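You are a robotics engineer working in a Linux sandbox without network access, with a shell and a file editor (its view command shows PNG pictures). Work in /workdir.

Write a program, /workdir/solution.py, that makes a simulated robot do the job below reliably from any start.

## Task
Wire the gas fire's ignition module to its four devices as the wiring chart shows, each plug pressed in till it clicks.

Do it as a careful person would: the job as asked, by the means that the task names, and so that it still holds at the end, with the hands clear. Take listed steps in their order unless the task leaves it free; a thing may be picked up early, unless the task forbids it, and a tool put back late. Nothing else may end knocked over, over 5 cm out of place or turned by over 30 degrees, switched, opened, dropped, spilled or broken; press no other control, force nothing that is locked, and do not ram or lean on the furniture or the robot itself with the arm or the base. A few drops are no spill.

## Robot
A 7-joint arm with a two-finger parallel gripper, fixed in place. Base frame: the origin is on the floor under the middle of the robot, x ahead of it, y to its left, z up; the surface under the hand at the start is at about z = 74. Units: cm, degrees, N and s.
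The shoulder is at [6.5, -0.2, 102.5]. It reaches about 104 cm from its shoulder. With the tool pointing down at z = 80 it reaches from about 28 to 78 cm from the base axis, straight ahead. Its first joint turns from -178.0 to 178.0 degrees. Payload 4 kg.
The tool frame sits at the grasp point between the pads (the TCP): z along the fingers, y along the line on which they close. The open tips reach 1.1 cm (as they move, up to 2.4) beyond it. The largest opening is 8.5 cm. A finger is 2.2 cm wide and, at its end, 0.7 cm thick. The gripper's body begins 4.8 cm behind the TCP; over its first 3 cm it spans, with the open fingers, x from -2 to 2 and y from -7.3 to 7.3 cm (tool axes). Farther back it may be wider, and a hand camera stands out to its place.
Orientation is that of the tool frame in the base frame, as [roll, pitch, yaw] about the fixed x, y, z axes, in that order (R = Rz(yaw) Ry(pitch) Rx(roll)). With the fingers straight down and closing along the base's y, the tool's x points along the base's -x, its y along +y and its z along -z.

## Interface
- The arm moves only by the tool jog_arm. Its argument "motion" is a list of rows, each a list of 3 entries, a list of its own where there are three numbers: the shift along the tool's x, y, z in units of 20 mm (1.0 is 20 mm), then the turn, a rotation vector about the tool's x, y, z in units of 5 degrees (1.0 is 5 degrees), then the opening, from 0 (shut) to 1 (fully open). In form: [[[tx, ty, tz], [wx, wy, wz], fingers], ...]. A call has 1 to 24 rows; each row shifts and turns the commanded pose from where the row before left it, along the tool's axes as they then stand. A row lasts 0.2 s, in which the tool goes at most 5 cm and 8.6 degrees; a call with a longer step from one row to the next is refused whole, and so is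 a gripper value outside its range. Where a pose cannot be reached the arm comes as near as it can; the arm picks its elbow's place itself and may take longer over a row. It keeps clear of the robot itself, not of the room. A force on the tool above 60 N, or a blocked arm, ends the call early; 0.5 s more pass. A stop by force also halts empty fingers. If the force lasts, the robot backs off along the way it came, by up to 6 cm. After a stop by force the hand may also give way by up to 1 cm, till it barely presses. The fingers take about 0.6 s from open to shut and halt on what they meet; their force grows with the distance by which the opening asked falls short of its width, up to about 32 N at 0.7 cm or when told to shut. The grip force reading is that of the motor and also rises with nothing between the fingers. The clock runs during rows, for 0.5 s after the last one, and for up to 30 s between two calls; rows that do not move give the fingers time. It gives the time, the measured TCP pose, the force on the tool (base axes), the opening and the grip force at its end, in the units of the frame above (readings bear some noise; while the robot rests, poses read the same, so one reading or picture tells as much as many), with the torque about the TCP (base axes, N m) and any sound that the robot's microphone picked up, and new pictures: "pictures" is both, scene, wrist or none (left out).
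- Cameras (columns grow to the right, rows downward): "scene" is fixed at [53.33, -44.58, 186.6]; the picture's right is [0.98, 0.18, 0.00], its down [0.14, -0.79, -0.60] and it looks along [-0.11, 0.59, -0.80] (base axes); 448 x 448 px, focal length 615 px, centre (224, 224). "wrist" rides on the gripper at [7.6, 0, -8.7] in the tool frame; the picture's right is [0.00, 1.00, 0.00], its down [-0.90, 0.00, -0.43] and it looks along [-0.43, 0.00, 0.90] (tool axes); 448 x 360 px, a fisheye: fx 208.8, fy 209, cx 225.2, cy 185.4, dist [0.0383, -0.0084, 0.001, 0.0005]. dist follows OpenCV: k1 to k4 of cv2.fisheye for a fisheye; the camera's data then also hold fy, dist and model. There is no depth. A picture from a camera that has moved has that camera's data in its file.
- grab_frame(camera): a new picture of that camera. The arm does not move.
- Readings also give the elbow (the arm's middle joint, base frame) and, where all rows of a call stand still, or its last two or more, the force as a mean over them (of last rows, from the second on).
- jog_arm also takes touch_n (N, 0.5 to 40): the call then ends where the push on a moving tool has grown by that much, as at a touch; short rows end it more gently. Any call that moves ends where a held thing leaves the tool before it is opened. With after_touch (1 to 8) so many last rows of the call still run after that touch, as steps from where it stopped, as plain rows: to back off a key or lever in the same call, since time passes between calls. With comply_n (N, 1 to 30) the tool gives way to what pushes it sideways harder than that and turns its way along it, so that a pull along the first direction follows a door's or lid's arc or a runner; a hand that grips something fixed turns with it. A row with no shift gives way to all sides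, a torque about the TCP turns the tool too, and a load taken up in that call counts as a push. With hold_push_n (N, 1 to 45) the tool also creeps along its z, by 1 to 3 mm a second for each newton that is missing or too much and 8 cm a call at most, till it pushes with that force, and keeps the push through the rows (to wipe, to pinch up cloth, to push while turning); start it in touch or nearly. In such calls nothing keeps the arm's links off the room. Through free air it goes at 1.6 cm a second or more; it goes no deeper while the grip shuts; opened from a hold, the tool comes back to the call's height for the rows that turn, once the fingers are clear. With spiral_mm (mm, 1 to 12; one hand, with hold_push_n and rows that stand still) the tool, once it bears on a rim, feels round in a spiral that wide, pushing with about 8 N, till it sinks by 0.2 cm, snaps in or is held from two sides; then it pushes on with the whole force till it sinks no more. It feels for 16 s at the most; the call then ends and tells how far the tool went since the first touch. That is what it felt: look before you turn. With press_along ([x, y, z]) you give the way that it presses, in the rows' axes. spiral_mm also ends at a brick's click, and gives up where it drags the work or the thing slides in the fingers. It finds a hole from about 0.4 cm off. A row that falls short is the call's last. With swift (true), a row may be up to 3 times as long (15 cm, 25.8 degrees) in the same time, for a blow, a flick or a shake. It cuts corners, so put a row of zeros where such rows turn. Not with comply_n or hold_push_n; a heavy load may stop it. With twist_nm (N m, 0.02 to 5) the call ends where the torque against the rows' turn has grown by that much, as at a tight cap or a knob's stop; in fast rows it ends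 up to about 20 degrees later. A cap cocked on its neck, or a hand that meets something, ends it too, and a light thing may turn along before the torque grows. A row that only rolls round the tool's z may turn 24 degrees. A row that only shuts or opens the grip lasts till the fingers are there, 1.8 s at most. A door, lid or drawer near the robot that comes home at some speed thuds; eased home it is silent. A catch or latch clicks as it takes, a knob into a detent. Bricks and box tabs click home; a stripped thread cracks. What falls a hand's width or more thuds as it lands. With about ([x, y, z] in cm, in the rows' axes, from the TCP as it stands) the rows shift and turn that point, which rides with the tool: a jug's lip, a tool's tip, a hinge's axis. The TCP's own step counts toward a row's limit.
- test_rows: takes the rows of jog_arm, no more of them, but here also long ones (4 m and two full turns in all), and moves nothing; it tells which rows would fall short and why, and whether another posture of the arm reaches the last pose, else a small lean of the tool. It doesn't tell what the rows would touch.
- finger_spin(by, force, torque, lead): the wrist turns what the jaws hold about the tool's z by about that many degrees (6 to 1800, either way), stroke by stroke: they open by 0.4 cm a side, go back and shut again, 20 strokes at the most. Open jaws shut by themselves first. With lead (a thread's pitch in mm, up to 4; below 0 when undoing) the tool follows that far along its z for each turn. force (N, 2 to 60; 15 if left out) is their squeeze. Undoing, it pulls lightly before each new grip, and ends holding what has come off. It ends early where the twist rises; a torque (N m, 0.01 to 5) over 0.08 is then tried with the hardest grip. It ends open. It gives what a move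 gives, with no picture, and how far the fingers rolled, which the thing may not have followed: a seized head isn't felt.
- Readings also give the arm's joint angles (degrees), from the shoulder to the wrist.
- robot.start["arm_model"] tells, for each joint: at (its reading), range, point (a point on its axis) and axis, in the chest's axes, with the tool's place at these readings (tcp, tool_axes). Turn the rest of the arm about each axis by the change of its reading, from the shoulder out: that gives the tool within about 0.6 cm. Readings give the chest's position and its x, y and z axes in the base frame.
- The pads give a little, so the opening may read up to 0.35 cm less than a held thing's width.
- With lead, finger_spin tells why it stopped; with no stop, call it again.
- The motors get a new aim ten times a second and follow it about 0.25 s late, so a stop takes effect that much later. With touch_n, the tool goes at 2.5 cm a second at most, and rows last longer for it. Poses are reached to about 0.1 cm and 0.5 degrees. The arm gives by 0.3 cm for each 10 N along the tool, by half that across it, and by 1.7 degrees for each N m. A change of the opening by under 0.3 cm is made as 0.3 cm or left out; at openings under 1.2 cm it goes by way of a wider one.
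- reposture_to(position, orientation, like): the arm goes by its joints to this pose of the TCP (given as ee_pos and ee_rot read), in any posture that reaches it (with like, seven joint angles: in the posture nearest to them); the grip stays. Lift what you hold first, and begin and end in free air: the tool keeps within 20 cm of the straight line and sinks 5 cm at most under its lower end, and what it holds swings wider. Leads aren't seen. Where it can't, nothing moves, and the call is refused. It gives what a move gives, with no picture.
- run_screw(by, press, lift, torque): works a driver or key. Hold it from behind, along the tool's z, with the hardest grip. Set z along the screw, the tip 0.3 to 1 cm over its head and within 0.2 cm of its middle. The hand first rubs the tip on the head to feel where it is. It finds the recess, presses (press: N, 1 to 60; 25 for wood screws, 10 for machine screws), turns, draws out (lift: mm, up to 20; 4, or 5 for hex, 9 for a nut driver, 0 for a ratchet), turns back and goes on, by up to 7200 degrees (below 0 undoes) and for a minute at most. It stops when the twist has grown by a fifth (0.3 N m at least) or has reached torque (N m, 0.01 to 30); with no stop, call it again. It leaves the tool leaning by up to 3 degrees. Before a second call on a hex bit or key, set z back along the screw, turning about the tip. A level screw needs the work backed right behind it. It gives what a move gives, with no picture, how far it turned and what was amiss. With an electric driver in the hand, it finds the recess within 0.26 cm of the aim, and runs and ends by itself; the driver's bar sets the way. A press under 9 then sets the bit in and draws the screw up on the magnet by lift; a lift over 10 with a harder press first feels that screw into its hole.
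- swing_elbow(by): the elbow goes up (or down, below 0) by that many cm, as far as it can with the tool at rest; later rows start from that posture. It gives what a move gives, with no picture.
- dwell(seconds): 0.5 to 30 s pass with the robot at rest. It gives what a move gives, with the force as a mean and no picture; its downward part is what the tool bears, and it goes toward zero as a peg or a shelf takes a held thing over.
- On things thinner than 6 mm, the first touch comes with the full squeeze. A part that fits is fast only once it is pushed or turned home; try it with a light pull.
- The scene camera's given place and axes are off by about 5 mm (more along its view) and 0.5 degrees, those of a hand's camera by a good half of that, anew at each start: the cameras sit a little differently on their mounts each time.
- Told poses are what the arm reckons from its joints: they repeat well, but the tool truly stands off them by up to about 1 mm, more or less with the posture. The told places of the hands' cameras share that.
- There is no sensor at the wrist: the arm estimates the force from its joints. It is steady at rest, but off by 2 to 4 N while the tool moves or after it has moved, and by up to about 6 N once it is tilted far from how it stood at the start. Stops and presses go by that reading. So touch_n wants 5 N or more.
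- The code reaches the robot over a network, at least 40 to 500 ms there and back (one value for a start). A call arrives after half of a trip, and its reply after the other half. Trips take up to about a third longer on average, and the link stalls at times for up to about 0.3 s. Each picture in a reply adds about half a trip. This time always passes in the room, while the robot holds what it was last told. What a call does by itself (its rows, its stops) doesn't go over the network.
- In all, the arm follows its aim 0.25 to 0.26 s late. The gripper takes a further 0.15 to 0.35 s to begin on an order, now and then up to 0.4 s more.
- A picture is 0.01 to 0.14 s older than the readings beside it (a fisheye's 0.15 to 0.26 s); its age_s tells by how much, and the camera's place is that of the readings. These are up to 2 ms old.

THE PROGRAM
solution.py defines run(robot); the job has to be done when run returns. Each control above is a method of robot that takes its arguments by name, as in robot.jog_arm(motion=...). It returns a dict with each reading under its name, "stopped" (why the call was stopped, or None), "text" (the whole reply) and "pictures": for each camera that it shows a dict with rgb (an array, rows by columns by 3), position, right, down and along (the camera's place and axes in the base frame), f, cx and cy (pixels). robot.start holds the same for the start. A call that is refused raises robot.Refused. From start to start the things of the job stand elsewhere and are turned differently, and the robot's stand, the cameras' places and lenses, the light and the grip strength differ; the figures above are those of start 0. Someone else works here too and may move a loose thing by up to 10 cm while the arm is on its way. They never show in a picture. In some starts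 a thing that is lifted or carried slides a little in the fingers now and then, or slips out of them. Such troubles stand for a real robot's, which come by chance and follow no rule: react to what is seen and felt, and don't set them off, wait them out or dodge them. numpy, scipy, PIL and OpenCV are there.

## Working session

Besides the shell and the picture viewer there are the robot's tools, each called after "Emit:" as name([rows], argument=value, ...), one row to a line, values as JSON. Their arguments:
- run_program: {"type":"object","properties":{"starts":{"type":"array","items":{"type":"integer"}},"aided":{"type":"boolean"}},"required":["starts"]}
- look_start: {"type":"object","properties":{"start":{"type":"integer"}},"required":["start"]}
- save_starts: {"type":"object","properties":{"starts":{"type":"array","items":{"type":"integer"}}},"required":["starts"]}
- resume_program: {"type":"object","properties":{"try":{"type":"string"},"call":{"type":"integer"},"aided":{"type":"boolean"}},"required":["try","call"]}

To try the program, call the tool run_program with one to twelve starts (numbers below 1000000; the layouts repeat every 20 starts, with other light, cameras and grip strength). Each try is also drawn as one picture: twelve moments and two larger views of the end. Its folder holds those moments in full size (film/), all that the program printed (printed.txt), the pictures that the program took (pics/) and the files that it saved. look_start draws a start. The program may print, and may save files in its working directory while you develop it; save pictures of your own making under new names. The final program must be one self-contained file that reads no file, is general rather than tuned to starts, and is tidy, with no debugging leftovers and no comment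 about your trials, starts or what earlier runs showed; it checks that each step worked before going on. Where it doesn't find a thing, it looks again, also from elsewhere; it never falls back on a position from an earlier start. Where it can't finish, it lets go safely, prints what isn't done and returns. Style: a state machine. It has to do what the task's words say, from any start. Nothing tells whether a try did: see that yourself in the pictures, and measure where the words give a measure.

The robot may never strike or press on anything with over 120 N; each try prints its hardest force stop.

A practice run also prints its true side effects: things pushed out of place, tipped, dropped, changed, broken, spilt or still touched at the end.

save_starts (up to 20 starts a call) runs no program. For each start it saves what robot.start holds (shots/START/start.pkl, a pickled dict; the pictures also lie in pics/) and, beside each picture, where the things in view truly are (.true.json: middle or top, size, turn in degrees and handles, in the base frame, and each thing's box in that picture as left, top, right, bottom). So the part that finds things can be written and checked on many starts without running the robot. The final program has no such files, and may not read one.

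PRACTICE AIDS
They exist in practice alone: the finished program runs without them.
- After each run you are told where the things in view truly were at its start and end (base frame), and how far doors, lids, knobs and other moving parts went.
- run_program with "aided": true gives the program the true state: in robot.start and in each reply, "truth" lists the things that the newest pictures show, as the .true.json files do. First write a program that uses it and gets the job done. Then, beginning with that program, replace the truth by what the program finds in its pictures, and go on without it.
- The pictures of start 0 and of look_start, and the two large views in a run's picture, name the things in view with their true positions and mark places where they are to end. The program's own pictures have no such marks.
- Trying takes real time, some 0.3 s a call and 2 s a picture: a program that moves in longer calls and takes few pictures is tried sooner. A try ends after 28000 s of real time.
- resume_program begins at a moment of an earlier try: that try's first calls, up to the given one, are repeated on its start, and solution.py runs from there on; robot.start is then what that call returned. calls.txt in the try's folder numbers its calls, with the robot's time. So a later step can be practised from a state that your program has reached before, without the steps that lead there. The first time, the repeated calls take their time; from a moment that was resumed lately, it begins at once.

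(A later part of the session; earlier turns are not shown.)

```bash
cd /workdir && cat src/b_vision.py
```

```text
# ---------------------------------------------------------------- pictures

class View:
    """A picture with its camera; mount corrects the camera's told place and axes."""

    def __init__(self, picture, mount=np.zeros(6)):
        told = np.array([picture["right"], picture["down"], picture["along"]], float)
        self.picture = picture
        self.rgb = np.asarray(picture["rgb"])
        self.position = np.asarray(picture["position"], float) + mount[:3] @ told
        self.axes = Rotation.from_rotvec(mount[3:]).as_matrix() @ told
        self.focal = np.array([picture["f"], picture.get("fy", picture["f"])])
        self.middle = np.array([picture["cx"], picture["cy"]]) - 0.5
        self.dist = picture.get("dist")
        self._masks = None

    def _stretch(self, angle):
        return np.polyval([*self.dist[::-1], 1.0], angle * angle)

    def project(self, points):
        q = (points - self.position) @ self.axes.T
        if self.dist is None:
            return self.middle + self.focal * q[..., :2] / np.maximum(q[..., 2:], 1e-6)
        radius = np.hypot(q[..., 0], q[..., 1]) + 1e-9
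        angle = np.arctan2(radius, q[..., 2])
        scale = angle * self._stretch(angle) / radius
        return self.middle + self.focal * q[..., :2] * scale[..., None]

    def rays(self, pixels):
        xy = (pixels - self.middle) / self.focal
        if self.dist is None:
            return unit(np.dstack([xy[None], np.ones((1, len(xy)))])[0]) @ self.axes
        radius = np.linalg.norm(xy, axis=-1, keepdims=True) + 1e-9
        angle = radius
        for _ in range(6):
            angle = radius / self._stretch(angle)
        return np.concatenate([xy / radius * np.sin(angle), np.cos(angle)], -1) @ self.axes

    def sample(self, image, points, smooth=cv2.INTER_LINEAR):
        """The image's values at a two-dimensional array of points."""
        pixels = self.project(points).astype(np.float32)
        return cv2.remap(image, pixels[..., 0], pixels[..., 1], smooth)

    def shows(self, points):
        """Which points fall into the picture, clear of the open fingers."""
        pixels = self.project(points)
        x, y = pixels[..., 0], pixels[..., 1]
        rows, columns = self.rgb.shape[:2]
        inside = (x > 3) & (x < columns - 4) & (y > 3) & (y < rows - 4)
        if self.dist is None:
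            return inside
        across, down = np.abs(x - self.middle[0]), y - self.middle[1]
        clear = (down < 28) | ((across < 60) & (down < 116)) | ((across > 118) & (down < 70))
        return inside & clear & (np.hypot(across, down) < 212)

    def mask(self, colour):
        """How much of each pixel has a lead's colour, from 0 to 1."""
        if self._masks is None:
            image = self.rgb.astype(np.float32)
            top, spread = image.max(2), np.ptp(image, axis=2)
            pale = (top > 60) & (top < 245) & (spread < 0.3 * top)
            if pale.sum() > 500:
                tint = np.median(image[pale] / top[pale, None], axis=0)
                image = image * (tint.max() / tint)
            r, g, b = image.transpose(2, 0, 1)
            top = image.max(2) + 8
            warmth = (g - b) / (np.abs(r - b) + 4)

            def ramp(value, low, high):
                return np.clip((value - low) / (high - low), 0, 1).astype(np.float32)

            self._masks = {
                "red": ramp((r - np.maximum(g, b)) / top, 0.1, 0.48) * ramp(warmth, 0.27, 0.17),
                "yellow": ramp((np.minimum(r, g) - b) / top, 0.1, 0.46) * ramp(warmth, 0.52, 0.62)
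                * ramp(warmth, 1.2, 1.05),
                "blue": ramp((b - r) / top, 0.16, 0.55) * ramp((b - g) / top, 0.04, 0.12),
                "green": ramp((g - r) / top, 0.1, 0.42) * ramp((g - b) / top, 0.02, 0.08)}
        return self._masks[colour]

    def cover(self, colour, points, radius):
        """The share of that colour within a radius (cm) of each point."""
        sums = cv2.integral(self.mask(colour))
        pixels = self.project(points) + 0.5
        half = np.maximum(radius * self.focal[0] / np.linalg.norm(points - self.position, axis=-1), 0.6)
        x0, x1, y0, y1 = (np.clip(np.rint(pixels[..., k] + sign * half), 0, sums.shape[1 - k] - 1)
                          .astype(int) for k in (0, 1) for sign in (-1, 1))
        total = sums[y1, x1] - sums[y0, x1] - sums[y1, x0] + sums[y0, x0]
        return total / np.maximum((x1 - x0) * (y1 - y0), 1)


def agreed_cover(views, colour, points, radius):
    """The cover that the views of each point agree on, and their number; a few may be blocked."""
    shown = np.array([view.shows(points) for view in views])
    covers = np.sort(np.where(shown, [view.cover(colour, points, radius) for view in views], 1.0), axis=0)
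    count = shown.sum(0)
    return np.take_along_axis(covers, np.maximum(count - 1, 0)[None] // 3, 0)[0] * (count > 0), count


def open_views(views, colour, place):
    """The views in which nothing hides a plug at that place."""
    return [view for view in views if view.shows(place) and view.cover(colour, place, 0.55) > 0.5]


def grid(*ranges):
    return np.stack(np.meshgrid(*ranges, indexing="ij"), -1)


# ---------------------------------------------------------------- the board

class Board:
    """The board's frame and the fixed things round it."""

    def __init__(self, x, y, table, azimuth):
        self.origin = np.array([x, y, table])
        self.azimuth = azimuth
        self.axes = np.array([level(azimuth), level(azimuth + 90.0), UP])

    def world(self, local):
        return self.origin + np.asarray(local, float) @ self.axes

    def local(self, points):
        return (points - self.origin) @ self.axes.T

    def socket(self, index):
        return self.world([0.0, SOCKET_V[index], SOCKET_H])

    def sockets(self):
        return np.array([self.socket(k) for k in range(len(SOCKET_V))])

    def distance(self, points, filled=()):
        """From points to the board's parts, the plugs in it, the chart and the table's ends."""
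        plugs = [[[-0.9, SOCKET_V[k] - 0.9, 0], [0.9, SOCKET_V[k] + 0.9, SOCKET_H + 4.3]] for k in filled]
        q = self.local(points)
        least = np.minimum(CHART_U + CHART_LEAN * q[..., 2] - q[..., 0], 60.0 - np.abs(q[..., 1]))
        for low, high in [*BOARD_PARTS, *np.array(plugs)]:
            outside = np.maximum(low - q, q - high)
            gap = np.linalg.norm(np.maximum(outside, 0), axis=-1) + np.minimum(outside.max(-1), 0)
            least = np.minimum(least, gap)
        return least

    def hand_clearance(self, pose, filled, balls=HAND):
        centres = hand_centres(pose, balls)
        gap = np.minimum(self.distance(centres, filled), centres[..., 2] - self.origin[2] + 0.5)
        return (gap - balls[:, 3]).min(-1)


def hand_centres(pose, balls=HAND):
    return np.asarray(pose.p)[..., None, :] + balls[:, :3] @ np.swapaxes(pose.axes, -1, -2)


def ring_response(grey, step):
    """High where a dark dot has white all round it; step is the size of a pixel."""
    grey = cv2.GaussianBlur(grey, (0, 0), 0.1 / step)
    around = [cv2.warpAffine(grey, np.float32([[1, 0, x], [0, 1, y]]), grey.shape[::-1])
              for x, y, _ in level(np.arange(0.0, 360.0, 45.0)) * 0.6 / step]
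    return np.clip(np.min(around, axis=0) - grey, 0, 50)


def find_board(view):
    """The board whose row of sockets best explains the rings in a picture, or None."""
    step, corner = 0.15, np.array([-30.0, -80.0])
    points = grid(np.arange(corner[0], 90, step), np.arange(corner[1], 80, step), [TABLE_Z + SOCKET_H])[:, :, 0]
    response = ring_response(view.sample(view.rgb, points, cv2.INTER_CUBIC).min(2).astype(np.float32), step)
    blurred = cv2.GaussianBlur(response, (0, 0), 1.5)
    cells = np.argwhere((blurred == cv2.dilate(blurred, np.ones((9, 9)))) & (response > 12))
    cells = cells[np.argsort(-blurred[tuple(cells.T)])[:200]]
    dots, strength = corner + cells * step, response[tuple(cells.T)]
    spans = np.linalg.norm(dots[:, None] - dots, axis=-1)
    best, board = 0.0, None
    for half in SOCKET_V[:3]:
        for i, j in np.argwhere(np.triu(np.abs(spans - 2 * half) < 0.3 + 0.04 * half)):
            middle, left = (dots[i] + dots[j]) / 2, (dots[i] - dots[j]) / (2 * half)
            misses = np.linalg.norm((middle + np.outer(SOCKET_V, left))[:, None] - dots, axis=-1)
            hit = misses.min(1) < 0.55
            score = strength[misses.argmin(1)][hit].sum()
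            if hit.sum() >= 6 and score > best:
                away = np.array([left[1], -left[0]])
                best, board = score, Board(*middle, TABLE_Z, heading(away * np.sign(away @ middle)))
    return board


def find_ring(view, guess, reach):
    """The pixel of the socket's middle within reach of a guess, or None."""
    step = 0.04
    offsets = np.arange(-int((reach + 1) / step), int((reach + 1) / step) + 1) * step
    points = guess + grid(offsets, offsets, [0.0])[:, :, 0]
    if not view.shows(points[::10, ::10]).all() or unit(guess - view.position)[2] > -0.6:
        return None
    grey = view.sample(view.rgb, points, cv2.INTER_CUBIC).mean(2).astype(np.float32)
    radius = np.linalg.norm(grid(np.arange(-21, 22), np.arange(-21, 22)), axis=-1) * step
    core = np.clip((0.36 - radius) / step + 0.5, 0, 1)
    ring = np.clip((0.16 - np.abs(radius - 0.64)) / step + 0.5, 0, 1)
    match = cv2.filter2D(grey, -1, (ring / ring.sum() - core / core.sum()).astype(np.float32))
    likely = (ring_response(grey, step) > 18) & (np.linalg.norm(points - guess, axis=-1) < reach)
    i, j = np.unravel_index(np.argmax(match * likely), match.shape)
    if not likely[i, j] or match[i, j] < match[i - 1:i + 2, j - 1:j + 2].max():
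        return None
    fine = [(after - before) / (2 * (2 * match[i, j] - after - before) + 1e-9)
            for before, after in ((match[i - 1, j], match[i + 1, j]), (match[i, j - 1], match[i, j + 1]))]
    return view.project(points[i, j] + step * np.array([*fine, 0.0]))


def calibrate(pictures, board):
    """Fits the board and the hand camera's mount to the sockets in several pictures."""
    x = np.array([*board.origin, board.azimuth, *np.zeros(6)])
    for reach in (1.2, 0.5):
        seen = [(n, k, find_ring(View(picture, x[4:]), socket, reach))
                for n, picture in enumerate(pictures) for k, socket in enumerate(Board(*x[:4]).sockets())]
        seen = [entry for entry in seen if entry[2] is not None]
        if len(seen) < 14 or len({n for n, _, _ in seen}) < 3:
            return None

        def errors(x):
            sockets, sway = Board(*x[:4]).sockets(), x[10:].reshape(-1, 3)
            pixels = [View(picture, x[4:10]).project(sockets + shift) for picture, shift in zip(pictures, sway)]
            return np.concatenate([*((pixels[n][k] - pixel) / 0.2 for n, k, pixel in seen),
                                   (x[2:3] - TABLE_Z) / 0.02, x[4:7] / 0.3, x[7:10] / 0.006, x[10:] / 0.04])

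        fit = least_squares(errors, np.r_[x, np.zeros(3 * len(pictures))], loss="soft_l1", x_scale="jac")
        x = fit.x[:10]
    if np.median(np.abs(fit.fun[:2 * len(seen)])) > 2:
        return None
    return Board(*x[:4]), x[4:]


# ---------------------------------------------------------------- the plugs

class Plug(namedtuple("Plug", "colour centre axes match")):
    """A plug's body. The columns of axes: towards the pin, to the side, to the top."""

    @property
    def direction(self):
        return self.axes[:, 0]

    @property
    def dip(self):
        return np.degrees(np.arcsin(np.clip(-self.direction[2], -1, 1)))

    def along(self, distance):
        return self.centre + np.multiply.outer(distance, self.direction)


def plug_axes(azimuth, dip, roll=0.0):
    return Rotation.from_euler("ZYX", [azimuth, dip, roll], degrees=True).as_matrix()


class Patch:
    """The pixels of one view round a plug, to compare with the outline of its model."""
    CORNERS = grid([-1, 1], [-1, 1], [-1, 1]).reshape(-1, 3) * (BODY_HALF - 0.08)

    def __init__(self, view, plug, margin):
        self.eye = view.position
        self.range = np.linalg.norm(plug.centre - self.eye)
        sight = (plug.centre - self.eye) / self.range
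        side = unit(np.cross(sight, view.axes[1]))
        self.basis = np.array([side, np.cross(sight, side), sight])
        self.pixel = self.range / view.focal[0]
        span = np.arange(-int(5 / self.pixel), int(5 / self.pixel) + 1)
        pixels = np.rint(view.project(plug.centre)).astype(int) + grid(span, span).reshape(-1, 2)
        pixels = pixels[((pixels >= 0) & (pixels < view.rgb.shape[1::-1])).all(1)]
        self.xy = self.flat(self.eye + view.rays(pixels))
        near = self.gaps(plug.centre, plug.axes)[0] < margin
        self.xy = self.xy[near]
        self.seen = view.mask(plug.colour)[pixels[near, 1], pixels[near, 0]]
        others = sum(view.mask(colour) for colour in COLOURS if colour != plug.colour)
        self.weight = 1 - np.minimum(others[pixels[near, 1], pixels[near, 0]], 1) * (self.seen < 0.5)

    def flat(self, points):
        q = (points - self.eye) @ self.basis.T
        return q[..., :2] * self.range / q[..., 2:]

    def rod(self, start, end, radii):
        a, b = self.flat(np.array([start, end]))
        share = np.clip((self.xy - a) @ (b - a) / ((b - a) @ (b - a) + 1e-9), 0, 1)
        return np.linalg.norm(self.xy - a - np.outer(share, b - a), axis=1) - np.interp(share, (0, 1), radii)

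    def gaps(self, centre, axes):
        """Each pixel's distance from the coloured outline, and from that of the body alone."""
        corners = self.flat(centre + self.CORNERS @ axes.T)
        hull = corners[cv2.convexHull(corners.astype(np.float32), returnPoints=False)[:, 0]]
        edges = np.roll(hull, -1, axis=0) - hull
        normals = unit(edges[:, ::-1] * [1, -1])
        body = (self.xy @ normals.T - (hull * normals).sum(1)).max(1) - 0.08
        root, tip, back, end = (centre + s * axes[:, 0] for s in
                                (BODY_HALF[0] + 0.15, PIN_TIP - 0.25, -BODY_HALF[0], SLEEVE_END - 0.3))
        whole = np.minimum(body, self.rod(back, end, (0.44, 0.22)))
        if (self.eye - root) @ axes[:, 0] > 0:
            whole = np.maximum(whole, -self.rod(root, tip, (0.2, 0.2)))
        return whole, body

    def errors(self, centre, axes):
        drawn = 0.5 - 0.5 * np.tanh(self.gaps(centre, axes)[0] / (0.9 * self.pixel))
        return (drawn - self.seen) * self.weight

    def match(self, centre, axes):
        """1 where the body is coloured and its surroundings are not, 0 where they look alike."""
        whole, body = self.gaps(centre, axes)
        inner = (body < -0.5 * self.pixel) * self.weight
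        outer = (whole > 0.7 * self.pixel) & (body < 0.3 + self.pixel)
        return inner @ self.seen / max(inner.sum(), 1) - outer @ self.seen / max(outer.sum(), 1)


def fit_plug(views, guess, shift=(1.0, 1.0, 1.0), turn=(25.0, 20.0, 30.0), margin=0.9):
    """Moves a guess onto the pictures; shift and turn say how far it may be off, in its own axes.

    Returns the plug and its misfit."""
    patches = [Patch(view, guess, margin) for view in views]
    leeway = np.r_[shift, np.radians(turn)]

    def placed(x):
        x = x * leeway
        return guess.centre + guess.axes @ x[:3], guess.axes @ Rotation.from_rotvec(x[3:]).as_matrix()

    def errors(x):
        return np.concatenate([*(patch.errors(*placed(x)) for patch in patches), 0.6 * x])

    fit = least_squares(errors, np.full(6, 0.01), diff_step=None, max_nfev=30, ftol=1e-4, method="lm")
    centre, axes = placed(fit.x)
    return Plug(guess.colour, centre, axes, min(patch.match(centre, axes) for patch in patches)), fit.cost


def plug_at(views, colour, place):
    """The plug of that colour near a place, however it lies."""
    turns = grid(np.arange(0.0, 360.0, 10.0), np.arange(-20.0, 91.0, 10.0)).reshape(-1, 2)
    directions = level(turns[:, 0]) * np.cos(np.radians(turns[:, 1:])) - UP * np.sin(np.radians(turns[:, 1:]))
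    stations = np.array([-3.2, -2.2, -1.1, 0.0, 1.1, 2.3])
    guesses = []
    for slide in (-0.6, 0.0, 0.6):
        points = place + (stations + slide)[:, None, None] * directions
        thin = np.mean([view.cover(colour, points, 0.2) for view in views], axis=0)
        thick = np.mean([view.cover(colour, points, 0.6) for view in views], axis=0)
        scores = np.array([0.7, 0.7, 0, 0, 0, -1.2]) @ thin + np.array([0, -0.5, 1, 1, 1, 0]) @ thick
        guesses += [(score, place + slide * direction, turn, direction)
                    for score, direction, turn in zip(scores, directions, turns)]
    guesses.sort(key=lambda guess: -guess[0])
    other = next(guess for guess in guesses if guess[3] @ guesses[0][3] < 0.5)
    fits = [fit_plug(views, Plug(colour, centre, plug_axes(*turn, roll), 0.0))[0]
            for _, centre, turn, _ in (guesses[0], other) for roll in (0.0, 40.0)]
    patches = [Patch(view, fits[0], 2.5) for view in views]
    return min(fits, key=lambda plug: sum((patch.errors(plug.centre, plug.axes) ** 2).sum() for patch in patches))


def find_plugs(views, board, colour, filled):
    """The loose plugs of one colour that at least two views show."""
    local = grid(np.arange(-12, 40, 0.6), np.arange(-54, 54, 0.6), np.arange(0.65, 8, 0.6)).reshape(-1, 3)
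    points = board.world(local)
    first = np.max([view.cover(colour, points, 0.55) * view.shows(points) for view in views], axis=0)
    points = points[first > 0.6]
    score, count = agreed_cover(views, colour, points, 0.55)
    score[(count < 2) | (board.distance(points, filled) < 0.2) & (board.local(points)[:, 0] < 10)] = 0
    plugs = []
    for _ in range(5):
        if not score.size or score.max() < 0.6:
            break
        near = np.linalg.norm(points - points[score.argmax()], axis=1) < 2.2
        weight = np.where(near, np.maximum(score - 0.55, 0), 0) ** 2
        place = weight @ points / weight.sum()
        score[near] = 0
        if len(open_views(views, colour, place)) < 2:
            continue
        plug = plug_at(open_views(views, colour, place), colour, place)
        if plug.match > 0.55 and all(np.linalg.norm(plug.centre - known.centre) > 1.2 for known in plugs):
            plugs.append(plug)
    return sorted(plugs, key=lambda plug: -plug.match)[:2]


def top_face(view, plug):
    """Where a held plug's top face begins and ends, and how far its nose is off to the side.

    All three are measured from the given plug's middle. None if no plug is seen there."""
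    step = 0.04
    along, across = np.arange(-4.0, 6.0, step), np.arange(-1.2, 1.21, step)
    points = plug.centre + grid(along, across, [BODY_HALF[2]])[:, :, 0] @ plug.axes.T
    coloured = view.sample(view.mask(plug.colour), points)
    filled = coloured[:, np.abs(across) < 0.45].mean(1)
    span = int(0.3 / step)
    drop = np.convolve(filled, np.r_[-np.ones(span), np.ones(span)] / span, "same")
    body = np.convolve(filled, np.r_[np.zeros(5 * span), np.ones(5 * span)] / (5 * span), "same")
    edges = np.where((along > -0.5) & (along < 5.5) & (body > 0.35), drop, 0)
    if edges.max() < 0.25:
        return None
    front = peak(edges, 0.7)
    nose = coloured[int(front - 0.6 / step):int(front - 0.15 / step)].mean(0)
    window = np.convolve(nose, np.ones(int(2 * BODY_HALF[1] / step)), "same")
    nose = nose * (np.abs(across - across[window.argmax()]) < BODY_HALF[1] + 0.2)
    shade = np.log(view.sample(view.rgb.astype(np.float32), points)[:, np.abs(across) < 0.4].mean(1) + 8)
    change = np.linalg.norm(np.gradient(shade, axis=0), axis=1)[::-1]
    front = along[0] + step * (front - 0.5)
    rear = along[-1] - step * peak(change * (np.abs(front - along[::-1] - 2.75) < 0.65), 0.55)
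    return np.array([front, rear, nose @ across / nose.sum()])


def lead_at_pin(view, plug):
    """Whether a lead shows round a held plug's pin, where the plug would come down on it."""
    zone = grid(np.arange(1.0, 2.7, 0.08), np.arange(-1.1, 1.11, 0.08), [BODY_HALF[2]])[:, :, 0]
    coloured = sum(view.sample(view.mask(colour), plug.centre + zone @ plug.axes.T) for colour in COLOURS)
    beside = (zone[..., 0] > FACE_FRONT + 0.25) | (np.abs(zone[..., 1]) > BODY_HALF[1] + 0.27)
    return np.mean(coloured[beside] > 0.5) > 0.025


def peak(values, share):
    """The middle of the first hump that reaches that share of the highest one."""
    first = np.argmax(values >= share * values.max())
    last = first + np.argmax(values[first:] < share * values.max())
    return np.average(np.arange(first, last), weights=values[first:last] - 0.99 * share * values.max())


def trace_lead(views, board, colour, start, direction, end=None):
    """Follows a lead from a plug's sleeve, a centimetre at a step, keeping the likeliest courses.

    end is the sleeve of its other plug, if that is known. Returns the course and how well it is seen."""
    images = [np.minimum(cv2.GaussianBlur(cv2.dilate(view.mask(colour), np.ones((2, 2))), (0, 0), 1.0) / 0.5, 1)
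              for view in views]
    bends = np.array([(0.0, 0.0)] + [(bend, side) for bend, count in ((8, 6), (17, 10), (30, 12))
                                     for side in np.arange(count) * 360.0 / count])
    fan = level(bends[:, 1]) * np.sin(np.radians(bends[:, :1])) + UP * np.cos(np.radians(bends[:, :1]))
    courses, directions, scores = start[None, None], direction[None], np.zeros(1)
    for left in range(LEAD_LENGTH - 1, -1, -1):
        first = unit(np.cross(directions, [0.36, 0.48, 0.8]) + 1e-6)
        turned = fan @ np.stack([first, np.cross(directions, first), directions], 1)
        points = courses[:, -1:] + turned
        seen = np.sort([view.sample(image, points) * view.shows(points) for view, image in zip(views, images)], axis=0)
        missed = sum(view.shows(points) for view in views) - seen.sum(0)
        gain = (seen[-2] + 0.5 * seen[:-2].sum(0)) / 1.5 - 0.2 * missed - 0.3 * (bends[:, 0] / 30) ** 2
        local = board.local(points)
        gain -= 2.0 * np.maximum(0.05 - local[..., 2], 0) * (local[..., 0] > TABLE_EDGE_U)
        if end is not None:
            gain -= np.maximum(np.linalg.norm(points - end, axis=-1) - left - 1.0, 0)
        total = (scores[:, None] + gain).ravel()
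        order = np.argsort(-total)
        cells = np.rint(np.concatenate([points / 0.35, turned / 0.45], -1)).reshape(-1, 6)[order]
        keep = order[np.sort(np.unique(cells @ 311.0 ** np.arange(6), return_index=True)[1])[:500]]
        courses = np.concatenate([courses[keep // len(bends)], points.reshape(-1, 1, 3)[keep]], 1)
        directions, scores = turned.reshape(-1, 3)[keep], total[keep]
    return courses[0], scores[0] / LEAD_LENGTH
```

```bash
cd /workdir && cat dev/debug.py dev/pre.py dev/odd.py dev/off.py dev/calls.py dev/sv.py dev/gv.py; ls dev runs | head -150
```

```text
# ================= dev only
import pickle as _pk, time as _tm
np.set_printoptions(precision=2, suppress=True, linewidth=200)
class _Log:
    def __init__(s, robot):
        s._r=robot; s.start=robot.start; s.Refused=robot.Refused; s.n=0; s.truth=robot.start.get('truth',[]); s.log=[]; s.state=''
    def __getattr__(s,name):
        f=getattr(s._r,name)
        def call(**kw):
            s.n+=1
            r=f(**kw)
            if r.get('truth'): s.truth=r['truth']
            s.log.append((s.n,name,s.state,{k:v for k,v in kw.items()},{k:v for k,v in r.items() if k!='pictures'},{c:{k:v for k,v in p.items() if k!='rgb'} for c,p in r.get('pictures',{}).items()}))
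            if name=='test_rows':
                if 'row' in str(r.get('would fall short','')): print('      #%d test: %s'%(s.n,r['text'][:140]))
            elif 'ee_pos' in r:
                if r['stopped'] and s.state not in('press','take') and (np.linalg.norm(r['contact_force'])>7 or kw.get('touch_n',99)>7):
                    s._r.grab_frame(camera='scene'); s._r.grab_frame(camera='wrist'); s.n+=2
                extra=[l for l in r['text'].split('\n') if l.split(':')[0] not in _KNOWN and not l.startswith('stops so far')]
                if VERBOSE or ((extra or r['stopped']) and not (s.state=='press' and all('heard: snap' in l or 'as much as was asked' in l for l in extra))):
                    print('      #%d %s t=%.0f p=%s F=%s w=%.2f J=%s %s'%(s.n,name[:4],r['time'],np.array(r['ee_pos']),np.array(r.get('mean force',r['contact_force'])),r['gripper_width'],np.round(r['joint angles']).astype(int),' | '.join(extra)[:220]))
            return r
        return call
_KNOWN=['time','ee_pos','ee_rot','contact_force','mean force','torque','gripper_width','grip_force','joint angles','elbow','chest position','chest axes',"joints allow a turn about the tool's z of",'pictures']
def _tdir(t):
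    y,k=np.radians([t['yaw'],t['tilt']]); return np.array([np.sin(y)*np.sin(k),-np.cos(y)*np.sin(k),-np.cos(k)])
def _near(L,colour,c):
    ts=[t for t in L.truth if t['name']==colour+' plug']
    return min(ts,key=lambda t:np.linalg.norm(t['centre']-c)) if ts else None
def _cmp(job,L,p):
    t=_near(L,p.colour,p.centre); s='%s %s az%.0f dip%.0f m%.2f'%(p.colour[0],job.board.local(p.centre),wrap(heading(p.direction)-job.board.azimuth),p.dip,p.match)
    if t: s+=' | err %s ang %.0f tilt %s'%(p.centre-t['centre'],np.degrees(np.arccos(np.clip(_tdir(t)@p.direction,-1,1))),t['tilt'])
    return s
def _after(job,L,name):
    b=job.board
    if name=='measure_board': print('  board',b.origin,round(b.azimuth,2),job.mount[:3],np.degrees(job.mount[3:]))
    if name=='survey':
        for p in job.scene.plugs:
            t=_near(L,p.colour,p.centre)
            if VERBOSE or (t and (np.linalg.norm(p.centre-t['centre'])>.35 or _tdir(t)@p.direction<.97)): print('   ',_cmp(job,L,p))
        for t in L.truth:
            if 'plug' in t['name']:
                q=b.local(np.array(t['centre']))
                seated=abs(q[0])<.4 and abs(q[2]-5)<.25 and t['tilt']<5
                if not seated and not any(np.linalg.norm(p.centre-t['centre'])<1 for p in job.scene.plugs): print('    MISSED',t['name'],q,t['yaw'],t['tilt'])
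    if name=='survey':
        print('    t=%.0f filled'%job.arm.reply['time'],sorted(job.filled),'loops',{c[0]:'%.0f/%.0f..%.0f'%(b.local(w)[:,2].max(),b.local(w)[:,0].min(),b.local(w)[:,0].max()) for c,w in job.scene.wired.items()},'h',[(t['name'][0],round(t['centre'][2]-79,1),t['tilt']) for t in L.truth if 'plug' in t['name'] and abs(b.local(np.array(t['centre']))[0])<.6 and t['tilt']<30 and (abs(t['centre'][2]-79)>.05 or t['tilt']>3)])
    if name=='fetch': print('  FETCH',job.route.socket,b.local(job.route.pick.pose.p),'tilt',job.route.pick.pose.tilt,'to',[b.local(p.p) for p in job.route.way],'cost %.1f'%job.route.cost,'w',job.arm.width)
    if name=='carry' and job.way_back:
        w=job.way_back[::-1]; print('    carry',[(b.local(p.point(job.grip.tip)).round().tolist(),round(p.azimuth-b.azimuth)) for p in w[1:]],'room/slack/drag',np.array(job.scene.sweep(job.arm,w,job.plug.colour)) if len(w)>1 else '','maxF',max(round(np.linalg.norm(r['contact_force'])) for n,_,st,_,r,_ in L.log if n>L.first and 'ee_pos' in r))
    if name=='approach' and job.pick is not None:
        r=job.route
        print('  SOCKET',r.socket,'try',job.tries[r.socket],_cmp(job,L,job.plug),'cost %.1f'%r.cost)
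        print('    pick tilt %.0f open %.1f cost %.1f az %.0f; seat %s az %.0f straight %.0f cost %.1f'%(job.pick.pose.tilt,job.pick.opening,job.pick.cost,job.pick.pose.azimuth-b.azimuth,b.local(job.seat.place)[:2],job.seat.azimuth-b.azimuth,job.seat.straight-b.azimuth,job.seat.cost))
    if name in('check_grip','aim'):
        a=job.arm; g=job.grip.plug(job.plug.colour,a); t=_near(L,job.plug.colour,g.centre)
        face=top_face(job.view(),g) if 'wrist' in a.reply.get('pictures',{}) else None
        print('    %s #%d: w %.2f reserve %.2f face %s'%(name,L.n,a.width,job.grip.reserve,face),('true off %s tilt %s'%(g.axes.T@(t['centre']-g.centre),t['tilt']) if t else ''),'lean %.0f'%(job.lean-b.azimuth) if name=='aim' else '')
    if name=='clear_socket' and L.n-L.first>3: print('    SWEPT',L.first,L.n)
    if name=='regrip' and job.tipped: print('    FLATTEN %.2f'%job.tipped,' '.join('%.2f/%.0f'%(r['ee_pos'][2]-74,r.get('mean force',r['contact_force'])[2]) for n,_,st,_,r,_ in L.log if n>L.first and 'ee_pos' in r))
    if name=='press':
        print('    press:',' '.join('%.2f/%.0f%s'%(job.board.socket(job.route.socket)[2]-(np.array(r['ee_pos'])+Rotation.from_euler('xyz',r['ee_rot'],degrees=True).apply(job.grip.tip))[2],r.get('mean force',r['contact_force'])[2],('!' if 'heard' in r['text'] else '')+('s' if r['stopped'] else '')) for n,_,st,_,r,_ in L.log if n>L.first and 'ee_pos' in r))
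def run(robot):
    import functools
    L=_Log(robot); job=Job(L); t0=_tm.time()
    def wrapstate(name):
        f=getattr(job,name)
        @functools.wraps(f)
        def g():
            L.state=name; L.first=L.n
            if VERBOSE or name in('survey','recover'): print('[%s] #%d'%(name,L.n))
            try: return f()
            finally:
                try: _after(job,L,name)
                except Exception as e: print('dbg',repr(e))
        setattr(job,name,g)
    for n in STATES:
        if hasattr(job,n): wrapstate(n)
    try:
        if 'PRE' in globals(): PRE(job)
        job.run()
        if job.board is not None:
            for t in L.truth:
                if 'plug' in t['name']: print('END',t['name'],job.board.local(np.array(t['centre'])),t['tilt'])
    finally:
        _pk.dump(dict(log=L.log,board=None if job.board is None else (*job.board.origin,job.board.azimuth),mount=job.mount),open('log.pkl','wb'))
        print('RESULT filled',len(job.filled),'tries',list(job.tries.values()),'real %.0f'%(_tm.time()-t0))
STATES='find_board search_board measure_board read_chart survey choose approach take set_down lean_back regrip carry check_grip aim bring_back press let_go inspect recover finish fetch clear_socket'.split()
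def PRE(job): Job.MAX_TRIES=4
import sys,glob,re
for f in sorted(glob.glob(f'/workdir/runs/{sys.argv[1]}_*/printed.txt'),key=lambda f:int(re.search(r'start(\d+)',f).group(1))):
    print('==',f.split('/')[-2]); sock=''; lasth=''
    for l in open(f):
        l=l.rstrip()
        m=re.match(r'  SOCKET (\d) try (\d)',l)
        if m: sock=m.group(1)+'/'+m.group(2)
        if re.match(r'\[survey\]|  board|    pick|    check_grip|    aim|    carry|    press:|END|  SOCKET|    [rbyg] \[|All eight',l):
            m=re.search(r'maxF (\d+)',l)
            if m and int(m.group(1))>7: print('  ',sock,l.strip()[-60:])
            if l.startswith('    press:') and l.count('/')>13: print('  ',sock,'long press',l.count('/'))
            if l.startswith('END') and not re.search(r' 5\.[01 ] *\] [0-4]$',l): print('  ',l)
            continue
        if l.startswith('    t='): continue
        l=re.sub(r'; the commanded pose.*','',l).replace('the force on the tool changed by as much as was asked','touch').replace('out of reach, approached as far as the arm can','OOR').replace(' (1 is at the shoulder)','')
        if l.strip()!=lasth or 'MISSED' not in l: print('  ',sock,l.strip()[:int(sys.argv[2]) if len(sys.argv)>2 else 190])
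        if 'MISSED' in l: lasth=l.strip()
import sys,time,pickle; sys.path.insert(0,'/workdir/dev')
import ih,cv2,numpy as np; S=ih.S
WANT={s:c for c,row in zip(S.COLOURS,S.CHART_ROWS) for s in row}
class R:
    def __init__(s,k): s.start=pickle.load(open(f'/workdir/shots/{k%20}/start.pkl','rb'))
def arm(f): return S.Arm(R(int(f.split('start')[1])))
_c={}
def load(f):
    if f not in _c: _c[f]=ih.load(f)
    return _c[f]
def surveys(f):
    D,out=load(f); G=[]; last=-9
    for o in out:
        if o['state']!='survey': last=-9; continue
        if o['n']-last>1 or len(G[-1])>=10 or (len(G[-1])==5 and abs(S.Board(*D['board']).local(np.array(o['r']['ee_pos']))[1])<25): G.append([])
        G[-1].append(o); last=o['n']
    return G
def truth(g):
    T={}
    for o in g:
        for t in o['r'].get('truth',[]):
            if 'plug' in t['name']: T[(t['name'].split()[0],tuple(np.round(t['centre'],0)))]=t
    return list(T.values())
def scene(f,n):
    D,out=load(f); b=S.Board(*D['board']); g=next(g for g in surveys(f) if g[0]['n']>=n)
    views=[S.View(o['pic'],D['mount']) for o in g]; T=truth(g)
    filled={s:c for s,c in WANT.items() if any(np.linalg.norm(t['centre']-b.socket(s)-1.5*S.UP)<.5 for t in T)}
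    return S.Scene(views,b,filled,{k:b.azimuth+120*np.sign(S.SOCKET_V[k])*(1 if k in(0,1,6,7) else -1) for k in filled}),T
import sys; sys.path.insert(0,'/workdir/dev')
import ih,numpy as np; S=ih.S
D,out=ih.load(sys.argv[1]); b=S.Board(*D['board'])
for n,name,st,kw,r,p in D['log']:
    if int(sys.argv[2])<=n<=int(sys.argv[3]) and 'ee_pos' in r:
        P,A=ih.tool(r); az=S.heading(A[:,1])+90; print(n,st,b.local(P),'az %.0f tilt %.0f'%(S.wrap(az-b.azimuth),np.degrees(np.arctan2(A[:,2]@S.level(az),-A[2,2]))),'F',b.axes@r['contact_force'],'w',r['gripper_width'],r['grip_force'],len(kw.get('motion',[])),(r['stopped'] or '')[:50])
# usage: sv.py RUNFOLDER:callno ... -> sheet of the wrist pictures just before those calls
import sys; sys.path.insert(0,'/workdir/dev')
import ih,cv2,numpy as np
rows=[]
for a in sys.argv[1:]:
    f,n,*c=a.split(':'); c=int(c[0]) if c else 3
    D,out=ih.load(f); sel=[o for o in out if o['n']<=int(n)][-c:]
    ims=[]
    for o in sel:
        im=cv2.resize(o['pic']['rgb'][20:320,40:410,::-1],None,fx=1.6,fy=1.6,interpolation=cv2.INTER_CUBIC)
        cv2.putText(im,f"{f} #{o['n']} {o['state']}",(5,20),0,.6,(0,0,255),2); ims.append(im)
    while len(ims)%3: ims.append(ims[0]*0)
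    rows+=[np.hstack(ims[k:k+3]) for k in range(0,len(ims),3)]
cv2.imwrite('/workdir/v/a.png',np.vstack(rows))
# usage: gv.py RUNFOLDER n n n -> zoomed wrist pictures at these calls
import sys; sys.path.insert(0,'/workdir/dev')
import ih,cv2,numpy as np
ims=[]; cache={}
for a in sys.argv[1:]:
    if ':' in a or 'start' in a: f=a; D,out=ih.load(f); b=ih.S.Board(*D['board']); continue
    o=[o for o in out if o['n']<=int(a)][-1]
    im=cv2.resize((255*(o['pic']['rgb'][110:290,165:285,::-1]/255.)**.75).astype(np.uint8),None,fx=2.6,fy=2.6,interpolation=cv2.INTER_CUBIC)
    cv2.putText(im,f"{f[-6:]} #{o['n']} {o['state']}",(5,20),0,.5,(0,0,255),1); ims.append(im)
    P,A=ih.tool(o['r']); ts=[t for t in o['r'].get('truth',[]) if 'plug' in t['name']]
    if ts:
        t=min(ts,key=lambda t:np.linalg.norm(t['centre']-P-2*A[:,2])); print(o['n'],o['state'],'tcp',b.local(P),'plug',b.local(np.array(t['centre'])),t['tilt'],'w',o['r']['gripper_width'])
while len(ims)>6 and len(ims)%6: ims.append(ims[0]*0)
cv2.imwrite('/workdir/v/a.png',np.vstack([np.hstack(ims[k:k+6]) for k in range(0,len(ims),6)]))
dev:
boards.pkl
cal.py
calls.py
crop.py
debug.py
e1.py
e2.py
e3.py
gv.py
ih.py
lib0.py
mv0.py
odd.py
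off.py
pre.py
shape.py
sheet.py
src_v1
src_v2
src_v3
sv.py
t.py
t2.py
tf.py
tr.py
x1.py
x2.py
x3.py

runs:
002_start1
003_start2
004_start7
005_start2
006_start2
007_start2
008_start2
009_start1
009_start2
010_start1
011_start1
012_start1
013_start0
013_start1
013_start14
013_start3
013_start4
013_start8
014_start14
014_start8
015_start8
016_start14
017_start0
017_start10
017_start11
017_start12
017_start14
017_start2
017_start3
017_start5
017_start6
017_start7
017_start8
017_start9
```

```bash
cd /workdir && cat dev/ih.py && python3 dev/odd.py 017 170 | sed -n '/017_start5/,/017_start8/p'
```

```text
import sys,pickle,glob,cv2,numpy as np
sys.path.insert(0,'/workdir'); sys.path.insert(0,'/workdir/dev')
import solution as S, lib0
np.set_printoptions(precision=2,suppress=True,linewidth=200)
def load(run):
    d=glob.glob(f'/workdir/runs/{run:03d}_*')[0] if isinstance(run,int) else '/workdir/runs/'+run
    D=pickle.load(open(d+'/log.pkl','rb'))
    files=sorted(glob.glob(d+'/pics/*_wrist.png'))
    pics=[(f,lib0.loadpic(f)) for f in files]
    out=[];k=1
    for n,name,state,kw,r,p in D['log']:
        if 'wrist' in p:
            c=[i for i in range(k,len(pics)) if np.allclose(pics[i][1]['position'],p['wrist']['position'],atol=.011)]
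            if not c: continue
            k=c[0]+1
            pic=dict(p['wrist'],rgb=pics[c[0]][1]['rgb'])
            out.append(dict(n=n,state=state,r=r,pic=pic,file=pics[c[0]][0][-13:-10]))
    return D,out
def tool(r): return np.array(r['ee_pos']),S.Rotation.from_euler('xyz',r['ee_rot'],degrees=True).as_matrix()
if __name__=='__main__':
    D,out=load(8); ims=[]
    for o in out:
        if o['state']!='lean_back': continue
        p,A=tool(o['r']); v=S.View(o['pic'],D['mount'])
        t=min([t for t in o['r']['truth'] if 'plug' in t['name']],key=lambda t:np.linalg.norm(t['centre']-p-3*A[:,2]))
        col=t['name'].split()[0]; d=S._tdir(t)
        g=S.Plug(col,np.array([*t['centre'][:2],74.65]),S.plug_axes(S.heading(d),0),0)
        g,_=S.fit_plug([v],g,shift=(1,.3,.002),turn=(5,.05,.05),margin=1.3)
        K=7; crop=lambda im:cv2.resize(im[165:265,205:245],None,fx=K,fy=K,interpolation=cv2.INTER_NEAREST)
        a=crop((255*(v.rgb[...,::-1]/255.)**.7).astype(np.uint8)); b=crop(np.dstack([(255*v.mask(col)).astype(np.uint8)]*3))
        C=S.grid([-1,1],[-1,1],[-1,1]).reshape(-1,3)*S.BODY_HALF
        px=(v.project(g.centre+C@g.axes.T)+.5-[205,165])*K
        for im in (a,b):
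            for i in range(8):
                for j in range(i):
                    if (C[i]!=C[j]).sum()==1: cv2.line(im,tuple(px[i].astype(int)),tuple(px[j].astype(int)),(255,0,255),1)
            for s in (S.PIN_TIP,S.SLEEVE_END): cv2.circle(im,tuple(((v.project(g.along(s))+.5-[205,165])*K).astype(int)),3,(255,0,255),-1)
        ims.append(np.vstack([a,b])); print(o['file'],g.centre-t['centre'])
    cv2.imwrite('/workdir/v/a.png',np.hstack(ims[:7]))
== 017_start5
   6/1 long press 20
   0/1 MISSED blue plug [-4.36  4.71  1.5 ] -39.0 56
   0/1 #237 jog_ t=550 p=[34.58  8.57 88.08] F=[-3.6  5.2 -3.2] w=0.24 J=[ 17  14   1 127   0  40 -56] stopped in row 2: touch
   0/1 FETCH 3 [ 3.73 18.4  12.36] tilt 0.0 to [array([ 3.73, 18.4 , 16.  ]), array([21.67, 23.67, 16.  ]), array([18.21, 22.41,  5.35])] cost 14.6 w 0.24
   0/1 fetch: stopped in row 2: touch
   0/1 [recover] #237
   0/1 #238 jog_ t=555 p=[34.63  8.53 79.9 ] F=[-2.7  3.7  4.9] w=0.24 J=[ 17  26   1 133  -1  21 -55] stopped in row 10: touch
   3/2 FLATTEN 1.07 2.39/2 3.50/2 3.51/2 3.40/7 3.19/10 2.91/9 2.84/14 2.83/20 2.46/18 2.48/2 2.48/2
   3/2 #278 jog_ t=650 p=[31.56 -9.46 82.05] F=[1.3 3.9 2.9] w=1.27 J=[-176  -83  -84  113  -58  118   46] OOR: row 2 (row 2: joint 1, 6 at its end; short by 0.6 cm and 0.0 degr
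   3/2 #282 jog_ t=654 p=[32.06 -9.65 82.1 ] F=[0.5 2.3 1.2] w=1.27 J=[-175  -82  -85  112  -58  117   44] OOR: row 1 (row 1: joint 1, 6 at its end; short by 0.3 cm and 0.0 degr
   3/2 #287 jog_ t=660 p=[31.59 -9.5  82.01] F=[-0.3  2.9  0.6] w=1.27 J=[-175  -76  -90  113  -57  110   41] OOR: row 2 (row 2: joint 1 at its end; short by 0.8 cm and 0.0 degr
   3/2 #291 jog_ t=665 p=[32.02 -9.56 81.99] F=[-1.3  3.2  0.4] w=1.27 J=[-175  -77  -90  112  -57  111   40] OOR: row 1 (row 1: joint 1 at its end; short by 0.6 cm and 0.0 degr
   3/2 SWEPT 274 292
   3/2 #304 jog_ t=681 p=[31.94 -9.54 80.94] F=[-0.1  0.9  2.9] w=2.21 J=[-175  -84  -85  112  -60  117   44] OOR: row 1 (row 1: joint 1, 6 at its end; short by 0.8 cm and 1.0 d
   3/2 #309 jog_ t=694 p=[ 46.09 -26.98  97.87] F=[-1.7  2.1  2. ] w=8.52 J=[-176  -52  -91   83  -53   93   79] OOR: row 5 (row 5: joint 1 at its end; short by 4.1 cm and 0.0 d
   4/1 RESULT filled 8 tries [1, 1, 1, 1, 1, 2, 1, 1] real 1309
== 017_start6
   1/1 #133 test: would fall short: row 6 (row 6: joint 7 at its end; short by 1.1 cm and 21.0 degrees; another posture of the arm reac
   1/1 #134 test: would fall short: row 3, 4, 5, 6, 7 (row 3: joint 7 at its end; short by 0.5 cm and 8.0 degrees; another posture of t
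   1/1 #135 test: would fall short: row 3, 4, 5, 6, 7 (row 3: joint 7 at its end; short by 0.6 cm and 22.0 degrees; another posture of
   1/1 #136 test: would fall short: row 3, 4, 5, 6, 7 (row 3: joint 7 at its end; short by 4.1 cm and 28.0 degrees; another posture of
   2/1 FLATTEN 0.73 2.41/-2 3.09/-2 3.21/-1 3.21/5 3.19/11 3.14/16 3.02/21 2.89/24 2.72/27 2.54/30 2.59/1 2.59/1
   2/1 FLATTEN 0.73 2.49/-1 3.19/-2 3.28/0 3.27/7 3.27/11 3.20/16 3.03/19 2.54/16 2.28/16 2.33/-1 2.32/-2
   2/1 FLATTEN 0.73 2.32/-2 3.22/-2 3.21/-3 3.20/4 3.18/9 3.08/14 2.71/14 2.48/13 2.52/-1 2.52/-2
   0/1 SWEPT 223 241
   0/1 #272 jog_ t=638 p=[36.69  4.44 79.89] F=[0.  0.7 1.7] w=3.00 J=[-12  30 -26 130  30  26 -74] stopped in row 7: touch
   0/1 FETCH 3 [ 5.36 19.45  5.94] tilt 0.0 to [array([ 5.36, 19.45, 16.  ]), array([16.42, 19.6 , 16.  ]), array([12.8 , 20.24,  5.35])] cost 17.4 w 2.97
   0/1 FETCH 3 [12.28 20.76  4.66] tilt 0.0 to [array([12.28, 20.76, 16.  ]), array([16.42, 19.6 , 16.  ]), array([12.8 , 20.24,  5.35])] cost 13.3 w 3.03
   3/3 #315 jog_ t=794 p=[49.79 -0.25 77.  ] F=[-2.2  1.5 -0.6] w=1.29 J=[-62  64 -54 119  33  14  58] stopped in row 4: touch
   3/3 FLATTEN 0.82 2.40/0 3.27/-1 3.27/-0 3.17/4 3.11/10 3.08/15 3.02/21 2.96/25 2.88/30 2.93/1 3.11/3
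   3/3 check_grip: the plug is not in the jaws
   3/3 [recover] #329
   3/3 FETCH 3 [13.   16.75  6.17] tilt 0.0 to [array([13.  , 16.75, 16.  ]), array([16.42, 19.6 , 16.  ]), array([12.8 , 20.24,  5.35])] cost 3.3 w 2.97
   4/1 Not done: the blue plug is not in the module REMOTE socket.
   END blue plug [16.77 13.88  1.1 ] 72
   4/1 RESULT filled 7 tries [1, 1, 1, 1, 1, 4, 1, 1] real 1494
== 017_start7
   1/1 SWEPT 109 127
   0/1 #222 jog_ t=493 p=[ 42.11 -18.38  97.93] F=[ 1.8 -1.3  3.4] w=3.64 J=[  16   72  124  100  117 -118 -176] OOR: row 14 (row 14: joint 6, 7 at its end; short by 0.8 cm and 
   0/1 #223 jog_ t=495 p=[ 42.46 -18.76  84.47] F=[ 0.5 -0.6  2.4] w=3.64 J=[  14   90  119  112  101 -117 -175] OOR: row 5 (row 5: joint 6, 7 at its end; short by 3.4 cm and 1.
   0/1 #224 jog_ t=496 p=[ 42.35 -18.75  83.43] F=[ 0.1 -0.6  3. ] w=3.64 J=[  14   91  118  112  100 -117 -175] OOR: row 1 (row 1: joint 6, 7 at its end; short by 2.4 cm and 2.
   3/1 approach: a pose is out of reach
   3/1 [recover] #224
   3/1 #226 jog_ t=500 p=[ 42.18 -18.68  92.03] F=[1.5 0.  1.6] w=3.64 J=[  14   80  123  106  110 -118 -175] OOR: row 1 (row 1: joint 6, 7 at its end; short by 0.4 cm and 1.0 d
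   3/1 #227 jog_ t=502 p=[ 42.09 -18.76  90.01] F=[-0.7 -1.   1.7] w=3.64 J=[  14   83  122  108  108 -118 -176] OOR: row 2 (row 2: joint 6, 7 at its end; short by 0.1 cm and 6.
   3/1 #229 jog_ t=504 p=[ 41.96 -18.7   91.78] F=[-0.2 -0.4  2.7] w=3.64 J=[  15   81  123  107  110 -118 -175] OOR: row 2 (row 2: joint 6, 7 at its end; short by 0.9 cm and 0.
   3/1 #239 jog_ t=529 p=[ 42.05 -18.39  97.9 ] F=[ 1.4 -0.6  2.6] w=3.60 J=[  16   72  124  101  117 -117 -175] OOR: row 14 (row 14: joint 6, 7 at its end; short by 0.8 cm and 
   3/1 #240 jog_ t=530 p=[ 42.39 -18.63  85.65] F=[ 0.7 -1.   2.6] w=3.60 J=[  14   89  120  111  103 -118 -175] OOR: row 4 (row 4: joint 6, 7 at its end; short by 1.1 cm and 1.
   3/1 #241 jog_ t=531 p=[ 42.27 -18.75  84.46] F=[ 0.1 -2.   3. ] w=3.60 J=[  15   90  119  112  102 -117 -175] OOR: row 1 (row 1: joint 6, 7 at its end; short by 1.2 cm and 1.
   3/2 approach: a pose is out of reach
   3/2 [recover] #241
   3/2 #243 jog_ t=536 p=[ 42.09 -18.75  92.03] F=[0.9 0.4 2.5] w=3.60 J=[  14   80  123  106  110 -118 -175] OOR: row 1 (row 1: joint 6, 7 at its end; short by 0.4 cm and 1.0 d
   3/2 #244 jog_ t=537 p=[ 41.98 -18.84  90.02] F=[-0.2 -1.3  3.2] w=3.60 J=[  14   83  122  108  108 -117 -175] OOR: row 2 (row 2: joint 6, 7 at its end; short by 0.1 cm and 6.
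   3/2 #246 jog_ t=539 p=[ 41.77 -18.84  93.55] F=[2.3 0.2 1.6] w=3.60 J=[  14   78  123  106  112 -118 -175] OOR: row 3 (row 3: joint 6, 7 at its end; short by 1.8 cm and 0.0 d
   3/2 #256 jog_ t=565 p=[ 42.09 -18.33  98.02] F=[ 1.  -0.3  2. ] w=3.57 J=[  16   72  123  100  117 -118 -175] OOR: row 14 (row 14: joint 6, 7 at its end; short by 0.8 cm and 
   3/2 #257 jog_ t=567 p=[ 42.44 -18.81  85.6 ] F=[ 0.8 -0.6  2.6] w=3.57 J=[  14   89  120  111  102 -118 -175] OOR: row 4 (row 4: joint 6, 7 at its end; short by 1.2 cm and 1.
   3/2 #258 jog_ t=568 p=[ 42.4  -18.84  84.53] F=[ 1.7 -1.3  1.5] w=3.57 J=[  14   90  119  112  101 -117 -175] OOR: row 1 (row 1: joint 6, 7 at its end; short by 1.2 cm and 1.
   3/3 approach: a pose is out of reach
   3/3 [recover] #258
   3/3 #260 jog_ t=572 p=[ 42.16 -18.91  91.99] F=[ 1.  -0.4  2. ] w=3.57 J=[  14   80  122  106  110 -118 -175] OOR: row 1 (row 1: joint 6, 7 at its end; short by 0.4 cm and 1.
   3/3 #261 jog_ t=574 p=[ 42.04 -18.94  89.95] F=[ 0.4 -0.3  3.7] w=3.57 J=[  14   83  122  108  108 -117 -175] OOR: row 2 (row 2: joint 6, 7 at its end; short by 0.1 cm and 6.
   3/3 #263 jog_ t=576 p=[ 41.91 -18.99  92.64] F=[0.7 0.  2. ] w=3.57 J=[  14   80  123  106  111 -118 -175] OOR: row 3 (row 3: joint 6, 7 at its end; short by 2.7 cm and 0.0 d
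   3/3 #274 jog_ t=617 p=[43.29 -8.63 76.36] F=[ 1.3 -1.2  4.3] w=3.03 J=[ 30  57  69 120 112 -58 -18] stopped in row 7: touch
   3/3 FETCH 3 [12.04 11.45  2.6 ] tilt 0.0 to [array([12.04, 11.45, 16.  ]), array([16.24, 22.76, 16.  ]), array([12.57, 22.76,  5.35])] cost 4.2 w 2.96
   7/1 #302 jog_ t=720 p=[ 39.22 -47.35  83.41] F=[ 0.1 -1.7  1.5] w=1.29 J=[ -29   83  102   66   92 -112 -175] OOR: row 8 (row 8: joint 7 at its end; short by 1.1 cm and 5.0 d
   7/1 #303 jog_ t=721 p=[ 39.18 -47.27  83.41] F=[ 1.8 -1.3  2. ] w=1.29 J=[ -29   81   99   66   95 -110 -175] OOR: row 1 (row 1: joint 7 at its end; short by 1.5 cm and 6.0 d
   7/1 #304 jog_ t=722 p=[ 39.17 -47.27  83.41] F=[ 1.8 -1.2  1.9] w=1.29 J=[ -29   81   99   66   95 -110 -175] OOR: row 1 (row 1: joint 7 at its end; short by 1.4 cm and 6.0 d
   7/1 carry: a pose is out of reach
   7/1 [recover] #304
   7/1 lean_back: the plug will not sit well in the jaws
   7/1 [recover] #307
   4/1 FLATTEN 0.69 2.36/-0 3.11/-1 3.18/-1 3.16/5 3.12/11 3.02/15 2.88/17 2.63/18 2.62/24 2.22/21 2.25/1 2.25/1
   4/1 Not done: the blue plug is not in the module REMOTE socket.
   END blue plug [14.73 22.02  0.6 ] 90
   4/1 RESULT filled 7 tries [1, 1, 1, 1, 1, 4, 2, 1] real 1274
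== 017_start8
```

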